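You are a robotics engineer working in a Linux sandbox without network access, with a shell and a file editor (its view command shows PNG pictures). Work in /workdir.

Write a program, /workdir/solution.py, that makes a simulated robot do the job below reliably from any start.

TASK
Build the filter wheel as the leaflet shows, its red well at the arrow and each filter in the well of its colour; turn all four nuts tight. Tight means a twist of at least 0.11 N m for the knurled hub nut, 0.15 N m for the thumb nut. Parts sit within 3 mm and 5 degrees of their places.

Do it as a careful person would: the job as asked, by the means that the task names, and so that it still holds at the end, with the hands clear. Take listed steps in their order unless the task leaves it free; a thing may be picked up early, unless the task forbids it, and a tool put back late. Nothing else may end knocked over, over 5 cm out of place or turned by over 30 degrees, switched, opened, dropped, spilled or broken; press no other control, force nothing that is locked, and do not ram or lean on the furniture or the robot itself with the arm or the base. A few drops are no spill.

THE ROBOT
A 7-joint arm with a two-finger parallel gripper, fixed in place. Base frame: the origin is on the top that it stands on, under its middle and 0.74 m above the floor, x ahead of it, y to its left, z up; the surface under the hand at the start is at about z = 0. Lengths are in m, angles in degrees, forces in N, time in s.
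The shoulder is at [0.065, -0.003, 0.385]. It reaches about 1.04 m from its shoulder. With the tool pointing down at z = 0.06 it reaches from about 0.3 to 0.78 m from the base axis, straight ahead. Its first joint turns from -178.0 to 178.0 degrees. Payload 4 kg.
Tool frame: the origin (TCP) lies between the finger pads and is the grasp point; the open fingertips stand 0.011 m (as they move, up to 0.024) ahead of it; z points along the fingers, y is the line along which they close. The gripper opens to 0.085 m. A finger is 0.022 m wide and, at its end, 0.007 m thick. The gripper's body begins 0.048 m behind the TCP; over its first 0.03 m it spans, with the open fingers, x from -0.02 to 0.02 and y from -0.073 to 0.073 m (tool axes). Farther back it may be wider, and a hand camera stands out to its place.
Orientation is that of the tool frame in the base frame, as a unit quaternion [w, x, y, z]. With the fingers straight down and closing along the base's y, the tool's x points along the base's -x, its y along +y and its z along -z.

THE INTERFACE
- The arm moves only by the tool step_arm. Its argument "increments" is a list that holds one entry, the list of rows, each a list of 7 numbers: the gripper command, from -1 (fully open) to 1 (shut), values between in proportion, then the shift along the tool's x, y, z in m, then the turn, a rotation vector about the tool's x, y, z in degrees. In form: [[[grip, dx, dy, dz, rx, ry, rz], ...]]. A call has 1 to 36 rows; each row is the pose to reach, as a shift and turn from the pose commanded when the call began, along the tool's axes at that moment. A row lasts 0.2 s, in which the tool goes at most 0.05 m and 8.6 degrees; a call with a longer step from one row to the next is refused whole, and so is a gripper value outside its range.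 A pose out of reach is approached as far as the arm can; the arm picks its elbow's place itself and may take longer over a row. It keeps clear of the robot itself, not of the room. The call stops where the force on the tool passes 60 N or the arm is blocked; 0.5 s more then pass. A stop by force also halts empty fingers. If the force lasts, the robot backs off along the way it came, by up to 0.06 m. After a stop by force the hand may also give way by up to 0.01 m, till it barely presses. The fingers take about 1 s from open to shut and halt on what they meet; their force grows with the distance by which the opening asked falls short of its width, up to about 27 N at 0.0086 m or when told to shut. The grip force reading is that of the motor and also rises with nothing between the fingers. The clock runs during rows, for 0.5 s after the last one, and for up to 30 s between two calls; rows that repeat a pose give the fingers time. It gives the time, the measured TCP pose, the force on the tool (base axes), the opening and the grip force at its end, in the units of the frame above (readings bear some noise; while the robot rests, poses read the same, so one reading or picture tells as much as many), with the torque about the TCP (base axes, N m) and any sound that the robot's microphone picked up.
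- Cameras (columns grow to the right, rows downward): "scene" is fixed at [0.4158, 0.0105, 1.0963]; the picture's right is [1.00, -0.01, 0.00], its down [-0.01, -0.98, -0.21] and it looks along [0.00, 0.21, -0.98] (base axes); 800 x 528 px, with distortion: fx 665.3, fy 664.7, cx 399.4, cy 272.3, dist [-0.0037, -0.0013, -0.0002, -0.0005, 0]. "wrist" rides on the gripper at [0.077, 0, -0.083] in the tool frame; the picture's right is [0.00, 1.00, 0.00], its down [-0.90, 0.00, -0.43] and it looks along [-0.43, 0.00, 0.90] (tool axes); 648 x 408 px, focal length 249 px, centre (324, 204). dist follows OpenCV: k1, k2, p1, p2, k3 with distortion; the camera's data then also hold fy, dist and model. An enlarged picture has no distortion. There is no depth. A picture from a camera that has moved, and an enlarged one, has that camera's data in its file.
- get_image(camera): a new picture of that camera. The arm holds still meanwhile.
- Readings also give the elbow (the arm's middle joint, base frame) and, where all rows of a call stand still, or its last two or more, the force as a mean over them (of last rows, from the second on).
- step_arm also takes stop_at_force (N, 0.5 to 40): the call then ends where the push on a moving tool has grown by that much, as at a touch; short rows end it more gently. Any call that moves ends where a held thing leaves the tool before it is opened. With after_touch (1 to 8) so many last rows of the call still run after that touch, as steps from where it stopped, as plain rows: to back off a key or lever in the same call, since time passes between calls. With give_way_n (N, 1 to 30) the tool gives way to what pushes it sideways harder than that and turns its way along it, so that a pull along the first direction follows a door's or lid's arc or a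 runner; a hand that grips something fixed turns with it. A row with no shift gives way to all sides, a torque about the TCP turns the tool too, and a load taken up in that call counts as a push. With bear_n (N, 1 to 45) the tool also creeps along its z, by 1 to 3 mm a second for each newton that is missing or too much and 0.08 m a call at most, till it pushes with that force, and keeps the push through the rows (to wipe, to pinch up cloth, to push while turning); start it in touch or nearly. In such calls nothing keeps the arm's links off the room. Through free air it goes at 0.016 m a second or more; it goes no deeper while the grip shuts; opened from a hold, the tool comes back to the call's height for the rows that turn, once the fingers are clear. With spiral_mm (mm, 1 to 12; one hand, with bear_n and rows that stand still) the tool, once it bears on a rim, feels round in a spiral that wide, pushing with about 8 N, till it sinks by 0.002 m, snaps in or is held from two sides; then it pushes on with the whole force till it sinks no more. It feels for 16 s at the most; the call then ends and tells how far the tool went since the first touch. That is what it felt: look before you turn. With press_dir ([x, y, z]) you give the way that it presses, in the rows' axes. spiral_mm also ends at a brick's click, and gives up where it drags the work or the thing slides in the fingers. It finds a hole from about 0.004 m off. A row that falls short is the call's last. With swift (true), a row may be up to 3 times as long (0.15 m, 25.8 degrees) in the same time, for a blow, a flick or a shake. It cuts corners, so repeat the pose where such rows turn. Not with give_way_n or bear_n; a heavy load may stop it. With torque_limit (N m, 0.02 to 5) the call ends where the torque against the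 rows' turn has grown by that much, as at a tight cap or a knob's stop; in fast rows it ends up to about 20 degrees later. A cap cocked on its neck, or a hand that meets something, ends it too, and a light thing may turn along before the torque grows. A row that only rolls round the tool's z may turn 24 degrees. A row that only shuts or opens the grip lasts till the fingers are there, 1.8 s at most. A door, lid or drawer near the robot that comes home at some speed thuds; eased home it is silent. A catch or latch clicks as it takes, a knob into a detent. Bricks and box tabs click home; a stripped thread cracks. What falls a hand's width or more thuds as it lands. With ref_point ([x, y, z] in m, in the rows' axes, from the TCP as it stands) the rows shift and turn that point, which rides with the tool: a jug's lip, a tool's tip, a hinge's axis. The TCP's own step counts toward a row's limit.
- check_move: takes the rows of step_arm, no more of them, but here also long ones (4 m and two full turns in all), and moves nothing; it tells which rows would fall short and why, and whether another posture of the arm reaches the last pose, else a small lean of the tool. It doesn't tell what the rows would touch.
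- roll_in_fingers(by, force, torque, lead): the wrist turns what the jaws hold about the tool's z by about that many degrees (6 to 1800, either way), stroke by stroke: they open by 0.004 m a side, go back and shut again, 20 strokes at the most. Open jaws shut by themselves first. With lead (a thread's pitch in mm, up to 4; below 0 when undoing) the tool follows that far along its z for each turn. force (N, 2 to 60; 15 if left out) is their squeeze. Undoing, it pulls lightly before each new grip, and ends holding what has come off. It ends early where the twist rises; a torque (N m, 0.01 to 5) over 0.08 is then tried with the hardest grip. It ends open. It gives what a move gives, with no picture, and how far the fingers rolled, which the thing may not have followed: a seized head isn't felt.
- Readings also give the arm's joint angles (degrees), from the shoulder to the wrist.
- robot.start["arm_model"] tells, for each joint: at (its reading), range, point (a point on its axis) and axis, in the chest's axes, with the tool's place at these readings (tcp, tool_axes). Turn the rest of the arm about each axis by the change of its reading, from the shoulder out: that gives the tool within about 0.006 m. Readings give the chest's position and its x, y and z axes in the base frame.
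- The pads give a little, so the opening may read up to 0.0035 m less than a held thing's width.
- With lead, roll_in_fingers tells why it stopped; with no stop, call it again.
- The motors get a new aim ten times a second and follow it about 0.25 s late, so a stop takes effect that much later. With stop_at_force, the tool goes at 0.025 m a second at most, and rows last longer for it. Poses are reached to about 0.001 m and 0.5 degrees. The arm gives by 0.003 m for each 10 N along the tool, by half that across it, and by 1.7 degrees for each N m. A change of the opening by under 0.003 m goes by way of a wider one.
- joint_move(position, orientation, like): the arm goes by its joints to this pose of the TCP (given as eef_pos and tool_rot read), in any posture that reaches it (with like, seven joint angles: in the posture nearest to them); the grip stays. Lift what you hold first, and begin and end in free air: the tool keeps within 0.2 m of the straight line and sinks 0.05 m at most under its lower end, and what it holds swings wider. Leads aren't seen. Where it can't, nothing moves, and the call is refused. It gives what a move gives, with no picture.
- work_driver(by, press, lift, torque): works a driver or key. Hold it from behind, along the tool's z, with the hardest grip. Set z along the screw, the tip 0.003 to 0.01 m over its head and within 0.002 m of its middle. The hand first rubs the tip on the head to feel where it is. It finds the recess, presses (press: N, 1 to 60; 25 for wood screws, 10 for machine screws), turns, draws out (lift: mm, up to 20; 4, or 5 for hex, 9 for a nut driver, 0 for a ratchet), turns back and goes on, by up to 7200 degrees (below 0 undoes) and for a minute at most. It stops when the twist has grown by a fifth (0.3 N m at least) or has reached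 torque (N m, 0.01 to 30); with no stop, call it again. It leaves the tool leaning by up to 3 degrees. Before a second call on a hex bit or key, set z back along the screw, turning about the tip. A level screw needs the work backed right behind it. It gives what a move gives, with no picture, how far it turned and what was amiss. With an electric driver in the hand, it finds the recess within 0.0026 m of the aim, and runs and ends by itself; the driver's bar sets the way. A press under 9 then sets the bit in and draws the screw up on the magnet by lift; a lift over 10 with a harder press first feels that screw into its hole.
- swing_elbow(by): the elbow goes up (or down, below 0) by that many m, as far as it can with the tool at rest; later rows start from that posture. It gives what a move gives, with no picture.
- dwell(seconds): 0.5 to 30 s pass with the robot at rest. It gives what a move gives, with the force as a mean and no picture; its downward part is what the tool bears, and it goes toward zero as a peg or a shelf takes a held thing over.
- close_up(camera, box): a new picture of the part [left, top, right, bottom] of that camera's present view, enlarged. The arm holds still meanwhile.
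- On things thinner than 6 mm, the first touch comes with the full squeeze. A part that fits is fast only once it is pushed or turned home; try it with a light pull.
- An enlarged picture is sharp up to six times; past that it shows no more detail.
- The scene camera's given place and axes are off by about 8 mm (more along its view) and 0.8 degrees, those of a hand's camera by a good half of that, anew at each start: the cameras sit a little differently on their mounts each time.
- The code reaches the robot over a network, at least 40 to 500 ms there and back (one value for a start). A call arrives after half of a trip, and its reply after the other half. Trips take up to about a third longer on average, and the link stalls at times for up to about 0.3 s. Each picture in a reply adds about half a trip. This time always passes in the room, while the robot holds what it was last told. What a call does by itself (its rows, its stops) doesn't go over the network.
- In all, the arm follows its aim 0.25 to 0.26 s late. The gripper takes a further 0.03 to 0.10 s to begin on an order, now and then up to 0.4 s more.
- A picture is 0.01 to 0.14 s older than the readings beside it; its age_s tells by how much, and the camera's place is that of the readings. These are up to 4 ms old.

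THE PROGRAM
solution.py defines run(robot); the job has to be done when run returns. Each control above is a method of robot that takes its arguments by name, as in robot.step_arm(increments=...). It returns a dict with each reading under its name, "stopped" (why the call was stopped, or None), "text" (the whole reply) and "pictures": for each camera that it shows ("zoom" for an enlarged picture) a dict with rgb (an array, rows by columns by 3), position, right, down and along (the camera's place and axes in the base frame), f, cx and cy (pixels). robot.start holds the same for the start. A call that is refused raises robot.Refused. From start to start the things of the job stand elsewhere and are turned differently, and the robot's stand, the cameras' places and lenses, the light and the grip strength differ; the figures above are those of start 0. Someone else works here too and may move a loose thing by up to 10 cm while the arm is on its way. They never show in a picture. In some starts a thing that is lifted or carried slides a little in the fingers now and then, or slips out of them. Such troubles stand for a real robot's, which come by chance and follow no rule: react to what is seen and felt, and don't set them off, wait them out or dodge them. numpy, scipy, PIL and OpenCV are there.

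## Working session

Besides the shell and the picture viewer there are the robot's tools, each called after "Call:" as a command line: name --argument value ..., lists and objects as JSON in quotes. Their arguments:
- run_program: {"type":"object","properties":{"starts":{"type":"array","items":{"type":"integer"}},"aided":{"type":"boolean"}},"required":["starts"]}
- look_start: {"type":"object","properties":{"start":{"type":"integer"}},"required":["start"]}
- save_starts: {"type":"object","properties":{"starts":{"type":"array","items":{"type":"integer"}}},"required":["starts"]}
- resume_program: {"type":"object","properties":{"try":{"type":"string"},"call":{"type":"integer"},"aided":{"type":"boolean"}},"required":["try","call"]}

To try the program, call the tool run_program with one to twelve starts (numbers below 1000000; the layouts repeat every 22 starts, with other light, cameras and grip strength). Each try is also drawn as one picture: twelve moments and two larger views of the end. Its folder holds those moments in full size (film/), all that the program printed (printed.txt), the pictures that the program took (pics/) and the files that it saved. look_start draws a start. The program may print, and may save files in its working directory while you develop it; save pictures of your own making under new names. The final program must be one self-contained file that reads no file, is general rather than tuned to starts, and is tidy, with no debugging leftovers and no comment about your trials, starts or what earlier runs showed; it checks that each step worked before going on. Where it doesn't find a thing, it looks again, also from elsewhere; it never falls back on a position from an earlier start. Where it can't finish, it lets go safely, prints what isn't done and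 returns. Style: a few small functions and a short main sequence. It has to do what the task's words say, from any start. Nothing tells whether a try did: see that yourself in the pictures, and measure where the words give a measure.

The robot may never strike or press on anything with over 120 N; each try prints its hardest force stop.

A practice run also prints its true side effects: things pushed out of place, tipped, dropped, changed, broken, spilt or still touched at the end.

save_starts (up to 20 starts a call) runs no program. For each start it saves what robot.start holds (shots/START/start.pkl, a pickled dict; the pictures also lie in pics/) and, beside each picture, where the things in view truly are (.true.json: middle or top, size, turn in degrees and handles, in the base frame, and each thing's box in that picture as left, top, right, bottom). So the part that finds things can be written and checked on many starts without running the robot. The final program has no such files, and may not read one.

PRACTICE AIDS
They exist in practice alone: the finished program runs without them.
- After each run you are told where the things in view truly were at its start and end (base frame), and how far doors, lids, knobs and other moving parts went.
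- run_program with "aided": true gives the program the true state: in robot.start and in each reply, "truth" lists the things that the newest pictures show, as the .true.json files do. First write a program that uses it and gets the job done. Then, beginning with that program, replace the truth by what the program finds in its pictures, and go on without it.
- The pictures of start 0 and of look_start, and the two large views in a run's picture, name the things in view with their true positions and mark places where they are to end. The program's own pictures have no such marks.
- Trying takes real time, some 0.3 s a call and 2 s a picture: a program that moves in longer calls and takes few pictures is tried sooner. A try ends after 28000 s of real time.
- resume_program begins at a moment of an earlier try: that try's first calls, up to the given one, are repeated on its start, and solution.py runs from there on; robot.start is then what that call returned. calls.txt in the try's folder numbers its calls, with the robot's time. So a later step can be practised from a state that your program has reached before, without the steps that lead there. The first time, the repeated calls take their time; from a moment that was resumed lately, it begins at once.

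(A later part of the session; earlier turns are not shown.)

Call:
run_program --starts '[200,201,202,203,204,205,206,207,208,209,211,212]' --aided true

```text
start 200: the program ran to its end; ended at 542 s after 282 calls; force stops 0; side effects: none; picture: runs/017_start200/film.png
truly, at the start (base frame, m): wheel base middle [0.449, 0.003, 0.035], turned -46.0 degrees; bronze bush middle [0.14, 0.016, 0.006], turned 17.0 degrees; filter wheel middle [0.256, 0.174, 0.009], turned -122.0 degrees; filter cell middle [0.478, -0.203, 0.008], turned 19.0 degrees; filter cell middle [0.357, 0.115, 0.008], turned -117.0 degrees; filter cell middle [0.462, -0.336, 0.008], turned -18.0 degrees; filter cell middle [0.542, -0.237, 0.008], turned -141.0 degrees; filter cell middle [0.538, -0.357, 0.008], turned 156.0 degrees; filter cell middle [0.421, -0.181, 0.008], turned 168.0 degrees; clamp disc middle [0.095, 0.263, 0.007], turned -165.0 degrees; spacer sleeve middle [0.283, -0.141, 0.019], turned 161.0 degrees; spacer sleeve middle [0.533, 0.149, 0.019], turned 33.0 degrees; spacer sleeve middle [0.372, 0.31, 0.019], turned -95.0 degrees; wheel cover middle [0.663, -0.091, 0.009], turned -48.0 degrees; knurled hub nut middle [0.51, -0.146, 0.006], turned 23.0 degrees; thumb nut middle [0.657, -0.283, 0.007], turned 173.0 degrees
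truly, at the end (base frame, m): wheel base middle [0.449, 0.003, 0.035], turned -46.0 degrees; bronze bush middle [0.14, 0.016, 0.006], turned 17.0 degrees; filter wheel middle [0.256, 0.174, 0.009], turned -122.0 degrees; filter cell middle [0.478, -0.203, 0.008], turned 19.0 degrees; filter cell middle [0.357, 0.115, 0.008], turned -117.0 degrees; filter cell middle [0.462, -0.336, 0.008], turned -18.0 degrees; filter cell middle [0.542, -0.237, 0.008], turned -141.0 degrees; filter cell middle [0.538, -0.357, 0.008], turned 156.0 degrees; filter cell middle [0.401, -0.245, 0.008], turned 7.0 degrees; spacer sleeve middle [0.296, -0.159, 0.007], turned 77.0 degrees; spacer sleeve middle [0.521, 0.134, 0.019], turned 9.0 degrees; spacer sleeve middle [0.372, 0.31, 0.019], turned -95.0 degrees; wheel cover middle [0.663, -0.091, 0.009], turned -48.0 degrees; knurled hub nut middle [0.38, -0.167, 0.006], turned 84.0 degrees; thumb nut middle [0.541, -0.172, 0.007], turned -147.0 degrees; thumb nut middle [0.611, -0.411, 0.007], turned 166.0 degrees

start 201: the program ran to its end; ended at 444 s after 224 calls; force stops 0; side effects: none; picture: runs/017_start201/film.png
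truly, at the start (base frame, m): wheel base middle [0.425, 0.283, 0.035], turned 91.0 degrees; bronze bush middle [0.274, 0.405, 0.006], turned -8.0 degrees; filter wheel middle [0.198, 0.264, 0.009], turned -3.0 degrees; filter cell middle [0.603, 0.457, 0.008], turned 5.0 degrees; filter cell middle [0.713, 0.109, 0.008], turned -16.0 degrees; filter cell middle [0.472, 0.103, 0.008], turned -92.0 degrees; filter cell middle [0.858, 0.236, 0.008], turned -57.0 degrees; filter cell middle [0.584, 0.386, 0.008], turned -156.0 degrees; filter cell middle [0.531, 0.029, 0.008], turned -98.0 degrees; clamp disc middle [0.006, 0.408, 0.007], turned 87.0 degrees; spacer sleeve middle [0.37, 0.142, 0.019], turned -104.0 degrees; spacer sleeve middle [0.088, 0.326, 0.019], turned 123.0 degrees; spacer sleeve middle [0.516, 0.407, 0.019], turned 143.0 degrees; wheel cover middle [0.859, 0.385, 0.009], turned 163.0 degrees; knurled hub nut middle [0.536, 0.09, 0.006], turned -123.0 degrees; thumb nut middle [0.704, -0.008, 0.007], turned -83.0 degrees
truly, at the end (base frame, m): wheel base middle [0.425, 0.283, 0.035], turned 91.0 degrees; bronze bush middle [0.274, 0.405, 0.006], turned -8.0 degrees; filter wheel middle [0.198, 0.264, 0.009], turned -3.0 degrees; filter cell middle [0.603, 0.457, 0.008], turned 5.0 degrees; filter cell middle [0.71, 0.112, 0.008], turned -71.0 degrees; filter cell middle [0.472, 0.103, 0.008], turned -92.0 degrees; filter cell middle [0.858, 0.236, 0.008], turned -57.0 degrees; filter cell middle [0.653, 0.427, 0.008], turned -163.0 degrees; filter cell middle [0.415, 0.061, 0.008], turned -158.0 degrees; clamp disc middle [0.006, 0.408, 0.007], turned 87.0 degrees; spacer sleeve middle [0.37, 0.142, 0.019], turned -104.0 degrees; spacer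 sleeve middle [0.088, 0.326, 0.019], turned 123.0 degrees; spacer sleeve middle [0.516, 0.407, 0.019], turned 143.0 degrees; wheel cover middle [0.859, 0.385, 0.009], turned 163.0 degrees; knurled hub nut middle [0.575, 0.164, 0.006], turned -6.0 degrees; thumb nut middle [0.704, -0.008, 0.007], turned -83.0 degrees

start 202: the program crashed; ended at 688 s after 404 calls; force stops 0; side effects: none; picture: runs/017_start202/film.png
truly, at the start (base frame, m): wheel base middle [0.45, 0.292, 0.035], turned 0.0 degrees; bronze bush middle [0.438, 0.109, 0.006], turned 155.0 degrees; filter wheel middle [0.234, 0.352, 0.009], turned 3.0 degrees; filter cell middle [0.422, 0.451, 0.008], turned 11.0 degrees; filter cell middle [0.56, 0.131, 0.008], turned 98.0 degrees; filter cell middle [0.713, 0.205, 0.008], turned 175.0 degrees; filter cell middle [0.767, 0.077, 0.008], turned 123.0 degrees; filter cell middle [0.848, 0.441, 0.008], turned 61.0 degrees; filter cell middle [0.607, 0.248, 0.008], turned -31.0 degrees; clamp disc middle [0.095, 0.297, 0.007], turned 160.0 degrees; spacer sleeve middle [0.478, 0.444, 0.019], turned -115.0 degrees; spacer sleeve middle [0.234, 0.452, 0.019], turned -94.0 degrees; spacer sleeve middle [0.357, 0.107, 0.019], turned 22.0 degrees; wheel cover middle [0.668, 0.39, 0.009], turned -8.0 degrees; knurled hub nut middle [0.365, 0.151, 0.006], turned 58.0 degrees; thumb nut middle [0.882, 0.282, 0.007], turned 168.0 degrees
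truly, at the end (base frame, m): wheel base middle [0.45, 0.292, 0.035], turned 0.0 degrees; bronze bush middle [0.491, 0.13, 0.006], turned -45.0 degrees; filter wheel middle [0.234, 0.352, 0.009], turned 3.0 degrees; filter cell middle [0.422, 0.451, 0.008], turned 11.0 degrees; filter cell middle [0.567, 0.121, 0.008], turned 94.0 degrees; filter cell middle [0.713, 0.205, 0.008], turned 175.0 degrees; filter cell middle [0.767, 0.077, 0.008], turned 123.0 degrees; filter cell middle [0.848, 0.441, 0.008], turned 61.0 degrees; filter cell middle [0.658, 0.158, 0.008], turned -114.0 degrees; clamp disc middle [0.095, 0.297, 0.007], turned 160.0 degrees; spacer sleeve middle [0.478, 0.444, 0.019], turned -115.0 degrees; spacer sleeve middle [0.234, 0.452, 0.019], turned -94.0 degrees; spacer sleeve middle [0.357, 0.107, 0.019], turned 23.0 degrees; wheel cover middle [0.668, 0.39, 0.009], turned -8.0 degrees; knurled hub nut middle [0.34, 0.121, 0.012], turned -69.0 degrees; thumb nut middle [0.733, 0.151, 0.007], turned 170.0 degrees
hub nut it is nowhere to be found
bush: the fingers missed it 373.1 [0.559 0.138 0.028] 0.0264
bush: the fingers missed it 387.9 [0.559 0.138 0.027] 0.0262
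thumb nut: a move ended short (stopped in row 1: the held thing left the tool; the commanded pose is now the measured one) 458.9 [0.774 0.241 0.088] 0.0001
Traceback (most recent call last):
  File "solution.py", line 1644, in run
    park(arm, -85)
    ~~~~^^^^^^^^^^
  File "solution.py", line 1025, in park
    arm.move(Pose.from_polar(min(here[0], 0.6), here[1], max(here[2], 0.22), np.clip(here[3], -150, 150), here[4]),
    ~~~~~~~~^^^^^^^^^^^^^^^^^^^^^^^^^^^^^^^^^^^^^^^^^^^^^^^^^^^^^^^^^^^^^^^^^^^^^^^^^^^^^^^^^^^^^^^^^^^^^^^^^^^^^^^
  File "solution.py", line 831, in move
    self.follow(self.steps(waypoints, step))
    ~~~~~~~~~~~^^^^^^^^^^^^^^^^^^^^^^^^^^^^^
  File "solution.py", line 827, in follow
    raise Setback(f'a move ended short ({stopped})')
<run_path>.Setback: a move ended short (None)

start 203: the program ran to its end; ended at 489 s after 238 calls; force stops 0; side effects: none; picture: runs/017_start203/film.png
truly, at the start (base frame, m): wheel base middle [0.31, 0.29, 0.035], turned 5.0 degrees; bronze bush middle [-0.064, 0.424, 0.006], turned 92.0 degrees; filter wheel middle [0.077, 0.303, 0.009], turned 59.0 degrees; filter cell middle [0.33, 0.464, 0.008], turned -163.0 degrees; filter cell middle [0.662, 0.36, 0.008], turned 143.0 degrees; filter cell middle [0.474, 0.25, 0.008], turned 57.0 degrees; filter cell middle [0.493, 0.066, 0.008], turned -104.0 degrees; filter cell middle [0.158, 0.173, 0.008], turned -174.0 degrees; filter cell middle [0.54, 0.137, 0.008], turned -151.0 degrees; clamp disc middle [-0.076, 0.329, 0.007], turned 4.0 degrees; spacer sleeve middle [0.288, 0.058, 0.019], turned 136.0 degrees; spacer sleeve middle [0.393, 0.46, 0.019], turned 135.0 degrees; spacer sleeve middle [0.103, 0.436, 0.019], turned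 28.0 degrees; wheel cover middle [0.525, 0.411, 0.009], turned 0.0 degrees; knurled hub nut middle [0.006, 0.434, 0.006], turned -48.0 degrees; thumb nut middle [0.37, 0.079, 0.007], turned 129.0 degrees
truly, at the end (base frame, m): wheel base middle [0.31, 0.29, 0.035], turned 5.0 degrees; bronze bush middle [-0.064, 0.424, 0.006], turned 92.0 degrees; filter wheel middle [0.077, 0.303, 0.009], turned 59.0 degrees; filter cell middle [0.33, 0.464, 0.008], turned -163.0 degrees; filter cell middle [0.662, 0.36, 0.008], turned 143.0 degrees; filter cell middle [0.49, 0.279, 0.008], turned 129.0 degrees; filter cell middle [0.493, 0.066, 0.008], turned -104.0 degrees; filter cell middle [0.158, 0.173, 0.008], turned -174.0 degrees; filter cell middle [0.48, 0.161, 0.008], turned 179.0 degrees; clamp disc middle [-0.076, 0.329, 0.007], turned 4.0 degrees; spacer sleeve middle [0.288, 0.058, 0.019], turned 136.0 degrees; spacer sleeve middle [0.393, 0.46, 0.019], turned 135.0 degrees; spacer sleeve middle [-0.08, 0.52, 0.019], turned 61.0 degrees; wheel cover middle [0.525, 0.411, 0.009], turned 0.0 degrees; knurled hub nut middle [0.232, 0.449, 0.006], turned -14.0 degrees; thumb nut middle [0.37, 0.079, 0.007], turned 129.0 degrees

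start 204: the program ran to its end; ended at 475 s after 288 calls; force stops 0; side effects: none; picture: runs/017_start204/film.png
truly, at the start (base frame, m): wheel base middle [0.378, 0.247, 0.035], turned 0.0 degrees; bronze bush middle [0.2, 0.486, 0.006], turned -76.0 degrees; filter wheel middle [0.143, 0.319, 0.009], turned 19.0 degrees; filter cell middle [0.79, 0.359, 0.008], turned -170.0 degrees; filter cell middle [0.783, 0.291, 0.008], turned -55.0 degrees; filter cell middle [0.876, 0.315, 0.008], turned -113.0 degrees; filter cell middle [0.367, 0.072, 0.008], turned -85.0 degrees; filter cell middle [0.696, 0.276, 0.008], turned 118.0 degrees; filter cell middle [0.323, 0.434, 0.008], turned 176.0 degrees; clamp disc middle [-0.037, 0.269, 0.007], turned 170.0 degrees; spacer sleeve middle [0.146, 0.444, 0.019], turned 151.0 degrees; spacer sleeve middle [-0.013, 0.43, 0.019], turned 106.0 degrees; spacer sleeve middle [0.372, 0.373, 0.019], turned 170.0 degrees; wheel cover middle [0.619, 0.397, 0.009], turned 177.0 degrees; knurled hub nut middle [0.281, 0.031, 0.006], turned 21.0 degrees; thumb nut middle [0.753, 0.178, 0.007], turned -88.0 degrees
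truly, at the end (base frame, m): wheel base middle [0.378, 0.247, 0.035], turned 0.0 degrees; bronze bush middle [0.446, 0.507, 0.011], turned 108.0 degrees; filter wheel middle [0.143, 0.319, 0.009], turned 19.0 degrees; filter cell middle [0.79, 0.359, 0.008], turned -170.0 degrees; filter cell middle [0.783, 0.291, 0.008], turned -55.0 degrees; filter cell middle [0.876, 0.315, 0.008], turned -113.0 degrees; filter cell middle [0.367, 0.072, 0.008], turned -85.0 degrees; filter cell middle [0.696, 0.276, 0.008], turned 118.0 degrees; filter cell middle [0.303, 0.449, 0.008], turned 96.0 degrees; clamp disc middle [-0.037, 0.269, 0.007], turned 170.0 degrees; spacer sleeve middle [0.146, 0.444, 0.019], turned 151.0 degrees; spacer sleeve middle [-0.031, 0.44, 0.019], turned 108.0 degrees; spacer sleeve middle [0.459, 0.397, 0.007], turned 40.0 degrees; wheel cover middle [0.619, 0.397, 0.009], turned 177.0 degrees; knurled hub nut middle [0.281, 0.031, 0.006], turned 21.0 degrees; thumb nut middle [0.616, 0.129, 0.011], turned -18.0 degrees
bush: the arm finds no way to get there 121.7 [0.426 0.48  0.122] 0.0853
bush: the arm finds no way to get there 126.5 [0.427 0.48  0.122] 0.0853
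bush: the arm finds no way to get there 131.7 [0.427 0.481 0.123] 0.0853
bush: the arm finds no way to get there 136.7 [0.426 0.48  0.124] 0.0853
bush: the arm finds no way to get there 141.9 [0.426 0.481 0.124] 0.0853
bush: the arm finds no way to get there 146.6 [0.426 0.481 0.124] 0.0853
bush: the arm finds no way to get there 151.5 [0.426 0.481 0.125] 0.0853
white cell: the arm finds no way to get there 192.4 [0.281 0.468 0.116] 0.085

start 205: the program ran to its end; ended at 444 s after 237 calls; force stops 0; side effects: none; picture: runs/017_start205/film.png
truly, at the start (base frame, m): wheel base middle [0.446, 0.274, 0.035], turned 88.0 degrees; bronze bush middle [0.382, 0.11, 0.006], turned 130.0 degrees; filter wheel middle [0.195, 0.254, 0.009], turned 146.0 degrees; filter cell middle [0.688, 0.214, 0.008], turned 146.0 degrees; filter cell middle [0.504, 0.097, 0.008], turned -162.0 degrees; filter cell middle [0.589, 0.226, 0.008], turned 153.0 degrees; filter cell middle [0.669, 0.163, 0.008], turned -90.0 degrees; filter cell middle [0.749, 0.201, 0.008], turned 123.0 degrees; filter cell middle [0.746, 0.026, 0.008], turned -43.0 degrees; clamp disc middle [0.222, 0.076, 0.007], turned 99.0 degrees; spacer sleeve middle [0.166, 0.385, 0.019], turned 13.0 degrees; spacer sleeve middle [0.456, 0.428, 0.019], turned -165.0 degrees; spacer sleeve middle [0.288, 0.405, 0.019], turned 168.0 degrees; wheel cover middle [0.823, 0.36, 0.009], turned -15.0 degrees; knurled hub nut middle [0.038, 0.346, 0.006], turned 56.0 degrees; thumb nut middle [0.592, 0.313, 0.007], turned 62.0 degrees
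truly, at the end (base frame, m): wheel base middle [0.446, 0.274, 0.035], turned 88.0 degrees; bronze bush middle [0.371, 0.109, 0.006], turned -35.0 degrees; filter wheel middle [0.195, 0.254, 0.009], turned 146.0 degrees; filter cell middle [0.688, 0.214, 0.008], turned 146.0 degrees; filter cell middle [0.504, 0.097, 0.008], turned -162.0 degrees; filter cell middle [0.589, 0.226, 0.008], turned 153.0 degrees; filter cell middle [0.649, 0.117, 0.008], turned -125.0 degrees; filter cell middle [0.749, 0.201, 0.008], turned 123.0 degrees; filter cell middle [0.746, 0.026, 0.008], turned -43.0 degrees; clamp disc middle [0.222, 0.076, 0.007], turned 99.0 degrees; spacer sleeve middle [0.126, 0.511, 0.007], turned 167.0 degrees; spacer sleeve middle [0.456, 0.428, 0.019], turned -165.0 degrees; spacer sleeve middle [0.317, 0.369, 0.019], turned 78.0 degrees; wheel cover middle [0.823, 0.36, 0.009], turned -15.0 degrees; knurled hub nut middle [0.03, 0.329, 0.006], turned 74.0 degrees; thumb nut middle [0.592, 0.313, 0.007], turned 62.0 degrees

start 206: the program ran to its end; ended at 435 s after 253 calls; force stops 0; side effects: none; picture: runs/017_start206/film.png
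truly, at the start (base frame, m): wheel base middle [0.452, 0.229, 0.035], turned 2.0 degrees; bronze bush middle [0.653, 0.05, 0.006], turned -140.0 degrees; filter wheel middle [0.208, 0.32, 0.009], turned 7.0 degrees; filter cell middle [0.777, 0.138, 0.008], turned -75.0 degrees; filter cell middle [0.837, 0.124, 0.008], turned -145.0 degrees; filter cell middle [0.748, 0.247, 0.008], turned 172.0 degrees; filter cell middle [0.926, 0.295, 0.008], turned 151.0 degrees; filter cell middle [0.479, 0.391, 0.008], turned 168.0 degrees; filter cell middle [0.631, 0.161, 0.008], turned 32.0 degrees; clamp disc middle [0.082, 0.464, 0.007], turned 121.0 degrees; spacer sleeve middle [0.073, 0.38, 0.019], turned -112.0 degrees; spacer sleeve middle [0.293, 0.158, 0.019], turned 37.0 degrees; spacer sleeve middle [0.333, 0.377, 0.019], turned 129.0 degrees; wheel cover middle [0.675, 0.361, 0.009], turned 0.0 degrees; knurled hub nut middle [0.244, 0.186, 0.006], turned 129.0 degrees; thumb nut middle [0.703, 0.175, 0.007], turned -73.0 degrees
truly, at the end (base frame, m): wheel base middle [0.452, 0.229, 0.035], turned 2.0 degrees; bronze bush middle [0.592, 0.096, 0.006], turned -153.0 degrees; filter wheel middle [0.208, 0.32, 0.009], turned 7.0 degrees; filter cell middle [0.777, 0.138, 0.008], turned -75.0 degrees; filter cell middle [0.837, 0.124, 0.008], turned -145.0 degrees; filter cell middle [0.537, 0.051, 0.008], turned -28.0 degrees; filter cell middle [0.926, 0.295, 0.008], turned 151.0 degrees; filter cell middle [0.479, 0.391, 0.008], turned 168.0 degrees; filter cell middle [0.444, 0.069, 0.008], turned 72.0 degrees; clamp disc middle [0.082, 0.464, 0.007], turned 121.0 degrees; spacer sleeve middle [0.073, 0.38, 0.019], turned -112.0 degrees; spacer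 sleeve middle [0.293, 0.158, 0.019], turned 37.0 degrees; spacer sleeve middle [0.333, 0.377, 0.019], turned 129.0 degrees; wheel cover middle [0.675, 0.361, 0.009], turned 0.0 degrees; knurled hub nut middle [0.244, 0.186, 0.006], turned 129.0 degrees; thumb nut middle [0.592, 0.272, 0.009], turned 110.0 degrees

start 207: the program ran to its end; ended at 398 s after 243 calls; force stops 0; side effects: none; picture: runs/017_start207/film.png
truly, at the start (base frame, m): wheel base middle [0.415, 0.232, 0.035], turned 1.0 degrees; filter wheel middle [0.188, 0.307, 0.009], turned 20.0 degrees; filter cell middle [0.796, 0.341, 0.008], turned 178.0 degrees; filter cell middle [0.566, 0.072, 0.008], turned 15.0 degrees; filter cell middle [0.349, 0.089, 0.008], turned 100.0 degrees; filter cell middle [0.67, 0.213, 0.008], turned -166.0 degrees; filter cell middle [0.65, 0.162, 0.008], turned -90.0 degrees; filter cell middle [0.86, 0.284, 0.008], turned -78.0 degrees; clamp disc middle [-0.014, 0.408, 0.007], turned -80.0 degrees; spacer sleeve middle [0.312, 0.414, 0.019], turned -177.0 degrees; spacer sleeve middle [0.04, 0.34, 0.019], turned 88.0 degrees; spacer sleeve middle [0.112, 0.414, 0.019], turned 109.0 degrees; wheel cover middle [0.625, 0.361, 0.009], turned 0.0 degrees; knurled hub nut middle [0.063, 0.396, 0.006], turned -114.0 degrees; thumb nut middle [0.72, 0.211, 0.007], turned -17.0 degrees; thumb nut middle [0.607, 0.209, 0.007], turned 83.0 degrees
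truly, at the end (base frame, m):

start 208: the program ran to its end; ended at 790 s after 377 calls; force stops 0; side effects: none; picture: runs/017_start208/film.png
truly, at the start (base frame, m): wheel base middle [0.433, -0.144, 0.035], turned 43.0 degrees; bronze bush middle [0.489, 0.147, 0.006], turned -174.0 degrees; filter wheel middle [0.289, 0.067, 0.009], turned -20.0 degrees; filter cell middle [0.493, -0.01, 0.008], turned -55.0 degrees; filter cell middle [0.647, -0.416, 0.008], turned -95.0 degrees; filter cell middle [0.376, -0.383, 0.008], turned 76.0 degrees; filter cell middle [0.719, -0.47, 0.008], turned 39.0 degrees; filter cell middle [0.569, -0.388, 0.008], turned -114.0 degrees; filter cell middle [0.621, -0.07, 0.008], turned 61.0 degrees; clamp disc middle [0.182, 0.201, 0.007], turned 107.0 degrees; spacer sleeve middle [0.563, -0.014, 0.019], turned -133.0 degrees; spacer sleeve middle [0.565, 0.091, 0.019], turned -48.0 degrees; spacer sleeve middle [0.449, 0.051, 0.019], turned -77.0 degrees; wheel cover middle [0.724, -0.17, 0.009], turned 34.0 degrees; knurled hub nut middle [0.242, 0.26, 0.006], turned -120.0 degrees; thumb nut middle [0.471, -0.386, 0.007], turned -34.0 degrees
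truly, at the end (base frame, m): wheel base middle [0.433, -0.144, 0.035], turned 43.0 degrees; bronze bush middle [0.448, 0.163, 0.006], turned 150.0 degrees; filter wheel middle [0.289, 0.067, 0.009], turned -20.0 degrees; filter cell middle [0.493, -0.01, 0.008], turned -55.0 degrees; filter cell middle [0.647, -0.416, 0.008], turned -95.0 degrees; filter cell middle [0.376, -0.383, 0.008], turned 76.0 degrees; filter cell middle [0.719, -0.47, 0.008], turned 39.0 degrees; filter cell middle [0.569, -0.388, 0.008], turned -114.0 degrees; filter cell middle [0.628, -0.05, 0.008], turned 66.0 degrees; clamp disc middle [0.182, 0.201, 0.007], turned 107.0 degrees; spacer sleeve middle [0.563, -0.014, 0.019], turned -133.0 degrees; spacer sleeve middle [0.565, 0.091, 0.019], turned -48.0 degrees; spacer sleeve middle [0.449, 0.051, 0.019], turned -77.0 degrees; wheel cover middle [0.724, -0.17, 0.009], turned 34.0 degrees; knurled hub nut middle [0.314, 0.106, 0.015], turned 143.0 degrees; thumb nut middle [0.482, -0.43, 0.011], turned -45.0 degrees
bush: it is no longer where it was seen 83.4 [0.487 0.147 0.048] 0.0315
white cell: a move ended short (stopped in row 7: the held thing left the tool; the commanded pose is now the measured one) 248.7 [ 0.609 -0.019  0.077] 0.0
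hub nut it is nowhere to be found
thumb nut: stopped in row 1: the held thing left the tool; the commanded pose is now the measured one 574.3 [ 0.6   -0.253  0.049] 0.0

start 209: the program ran to its end; ended at 474 s after 304 calls; force stops 0; side effects: pressed on wally- with the arm or base; picture: runs/017_start209/film.png
truly, at the start (base frame, m): wheel base middle [0.48, -0.072, 0.035], turned -44.0 degrees; bronze bush middle [0.307, 0.037, 0.006], turned -136.0 degrees; filter wheel middle [0.378, 0.137, 0.009], turned -47.0 degrees; filter cell middle [0.618, 0.017, 0.008], turned 124.0 degrees; filter cell middle [0.6, -0.381, 0.008], turned 170.0 degrees; filter cell middle [0.448, -0.292, 0.008], turned -169.0 degrees; filter cell middle [0.64, -0.321, 0.008], turned 11.0 degrees; filter cell middle [0.324, -0.228, 0.008], turned 134.0 degrees; filter cell middle [0.563, -0.242, 0.008], turned 9.0 degrees; clamp disc middle [0.239, 0.177, 0.007], turned 56.0 degrees; spacer sleeve middle [0.281, 0.246, 0.019], turned -153.0 degrees; spacer sleeve middle [0.517, 0.12, 0.019], turned 131.0 degrees; spacer sleeve middle [0.571, 0.051, 0.019], turned -121.0 degrees; wheel cover middle [0.706, -0.134, 0.009], turned -44.0 degrees; knurled hub nut middle [0.474, 0.283, 0.006], turned -126.0 degrees; thumb nut middle [0.846, -0.254, 0.007], turned -78.0 degrees
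truly, at the end (base frame, m): wheel base middle [0.48, -0.072, 0.035], turned -44.0 degrees; bronze bush middle [0.307, 0.037, 0.006], turned -136.0 degrees; filter wheel middle [0.378, 0.137, 0.009], turned -47.0 degrees; filter cell middle [0.618, 0.017, 0.008], turned 124.0 degrees; filter cell middle [0.6, -0.381, 0.008], turned 170.0 degrees; filter cell middle [0.448, -0.292, 0.008], turned -169.0 degrees; filter cell middle [0.652, -0.325, 0.008], turned 23.0 degrees; filter cell middle [0.324, -0.228, 0.008], turned 134.0 degrees; filter cell middle [0.589, -0.213, 0.008], turned 65.0 degrees; clamp disc middle [0.239, 0.177, 0.007], turned 56.0 degrees; spacer sleeve middle [0.44, 0.342, 0.019], turned 140.0 degrees; spacer sleeve middle [0.517, 0.12, 0.019], turned 131.0 degrees; spacer sleeve middle [0.571, 0.051, 0.019], turned -121.0 degrees; wheel cover middle [0.706, -0.134, 0.009], turned -44.0 degrees; knurled hub nut middle [0.33, 0.323, 0.006], turned -62.0 degrees; thumb nut middle [0.554, -0.284, 0.007], turned -98.0 degrees
bush: the arm finds no way to get there 176.1 [0.302 0.072 0.114] 0.0853
bush: the arm finds no way to get there 182.9 [0.302 0.07  0.114] 0.0853
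bush: the arm finds no way to get there 190.8 [0.303 0.07  0.114] 0.0853
bush: the arm finds no way to get there 196.7 [0.302 0.069 0.114] 0.0853
bush: the arm finds no way to get there 202.8 [0.302 0.07  0.114] 0.0853
bush: the arm finds no way to get there 209.1 [0.302 0.07  0.114] 0.0853
bush: the arm finds no way to get there 215.5 [0.302 0.069 0.114] 0.0853
bush: the arm finds no way to get there 221.8 [0.302 0.069 0.114] 0.0853
spacer: a move ended short (stopped in row 7: the arm was blocked (forearm on something outside); the commanded pose is now the measured one) 245.3 [0.453 0.307 0.091] 0.0149
spacer: a move ended short (stopped in row 2: the arm was blocked (forearm on something outside); the commanded pose is now the measured one) 247.6 [0.45  0.305 0.093] 0.0149
spacer: a move ended short (stopped in row 2: the arm was blocked (forearm on something outside); the commanded pose is now the measured one) 249.8 [0.449 0.303 0.095] 0.0149
spacer: a move ended short (stopped in row 2: the arm was blocked (forearm on something outside); the commanded pose is now the measured one) 252.1 [0.447 0.301 0.097] 0.0149
spacer: a move ended short (stopped in row 2: the arm was blocked (forearm on something outside); the commanded pose is now the measured one) 254.3 [0.445 0.3   0.099] 0.0149
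spacer: a move ended short (stopped in row 2: the arm was blocked (forearm on something outside); the commanded pose is now the measured one) 256.6 [0.443 0.298 0.101] 0.0149

start 211: the program ran to its end; ended at 365 s after 208 calls; force stops 0; side effects: none; picture: runs/017_start211/film.png
truly, at the start (base frame, m): wheel base middle [0.4, 0.301, 0.035], turned 1.0 degrees; bronze bush middle [0.448, 0.164, 0.006], turned 11.0 degrees; filter wheel middle [0.171, 0.336, 0.009], turned -90.0 degrees; filter cell middle [0.882, 0.44, 0.008], turned 44.0 degrees; filter cell middle [0.395, 0.453, 0.008], turned -19.0 degrees; filter cell middle [0.786, 0.194, 0.008], turned 151.0 degrees; filter cell middle [0.695, 0.195, 0.008], turned -176.0 degrees; filter cell middle [0.811, 0.258, 0.008], turned -87.0 degrees; filter cell middle [0.664, 0.08, 0.008], turned -139.0 degrees; clamp disc middle [0.264, 0.074, 0.007], turned 10.0 degrees; spacer sleeve middle [0.154, 0.471, 0.019], turned -153.0 degrees; spacer sleeve middle [0.068, 0.363, 0.019], turned -142.0 degrees; spacer sleeve middle [0.193, 0.501, 0.019], turned -139.0 degrees; wheel cover middle [0.621, 0.35, 0.009], turned -107.0 degrees; knurled hub nut middle [0.283, 0.157, 0.006], turned -105.0 degrees; thumb nut middle [0.493, 0.14, 0.007], turned -132.0 degrees
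truly, at the end (base frame, m): wheel base middle [0.4, 0.301, 0.035], turned 1.0 degrees; bronze bush middle [0.445, 0.063, 0.006], turned -61.0 degrees; filter wheel middle [0.171, 0.336, 0.009], turned -90.0 degrees; filter cell middle [0.882, 0.44, 0.008], turned 44.0 degrees; filter cell middle [0.395, 0.453, 0.008], turned -19.0 degrees; filter cell middle [0.786, 0.194, 0.008], turned 151.0 degrees; filter cell middle [0.691, 0.197, 0.008], turned -90.0 degrees; filter cell middle [0.811, 0.258, 0.008], turned -87.0 degrees; filter cell middle [0.644, 0.14, 0.008], turned -59.0 degrees; clamp disc middle [0.264, 0.074, 0.007], turned 10.0 degrees; spacer sleeve middle [0.154, 0.471, 0.019], turned -153.0 degrees; spacer sleeve middle [0.068, 0.363, 0.019], turned -142.0 degrees; spacer sleeve middle [0.193, 0.501, 0.019], turned -139.0 degrees; wheel cover middle [0.621, 0.35, 0.009], turned -107.0 degrees; knurled hub nut middle [0.283, 0.157, 0.006], turned -105.0 degrees; thumb nut middle [0.624, 0.236, 0.011], turned -171.0 degrees
thumb nut: a move ended short (None) 325.1 [0.423 0.143 0.105] 0.0315

start 212: the program ran to its end; ended at 423 s after 237 calls; force stops 0; side effects: none; picture: runs/017_start212/film.png
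truly, at the start (base frame, m): wheel base middle [0.449, 0.306, 0.035], turned -2.0 degrees; bronze bush middle [0.63, 0.239, 0.006], turned 44.0 degrees; filter wheel middle [0.13, 0.338, 0.009], turned 116.0 degrees; filter cell middle [0.671, 0.177, 0.008], turned 161.0 degrees; filter cell middle [0.52, 0.442, 0.008], turned 29.0 degrees; filter cell middle [0.849, 0.087, 0.008], turned -174.0 degrees; filter cell middle [0.793, 0.199, 0.008], turned -106.0 degrees; filter cell middle [0.385, 0.153, 0.008], turned -26.0 degrees; filter cell middle [0.449, 0.111, 0.008], turned -93.0 degrees; clamp disc middle [0.11, 0.486, 0.007], turned -55.0 degrees; spacer sleeve middle [0.266, 0.208, 0.019], turned -89.0 degrees; spacer sleeve middle [0.327, 0.475, 0.019], turned 59.0 degrees; spacer sleeve middle [0.46, 0.441, 0.019], turned 62.0 degrees; wheel cover middle [0.669, 0.394, 0.009], turned -10.0 degrees; knurled hub nut middle [0.333, 0.058, 0.006], turned 27.0 degrees; thumb nut middle [0.821, 0.49, 0.007], turned -113.0 degrees
truly, at the end (base frame, m): wheel base middle [0.449, 0.306, 0.035], turned -2.0 degrees; bronze bush middle [0.603, 0.178, 0.006], turned -147.0 degrees; filter wheel middle [0.13, 0.338, 0.009], turned 116.0 degrees; filter cell middle [0.671, 0.177, 0.008], turned 161.0 degrees; filter cell middle [0.52, 0.442, 0.008], turned 29.0 degrees; filter cell middle [0.849, 0.087, 0.008], turned -174.0 degrees; filter cell middle [0.793, 0.199, 0.008], turned -106.0 degrees; filter cell middle [0.385, 0.153, 0.008], turned -26.0 degrees; filter cell middle [0.478, 0.044, 0.008], turned 130.0 degrees; clamp disc middle [0.11, 0.486, 0.007], turned -55.0 degrees; spacer sleeve middle [0.305, 0.221, 0.019], turned -57.0 degrees; spacer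 sleeve middle [0.327, 0.475, 0.019], turned 59.0 degrees; spacer sleeve middle [0.46, 0.441, 0.019], turned 62.0 degrees; wheel cover middle [0.669, 0.394, 0.009], turned -10.0 degrees; knurled hub nut middle [0.333, 0.058, 0.006], turned 27.0 degrees; thumb nut middle [0.698, 0.259, 0.007], turned -90.0 degrees
```

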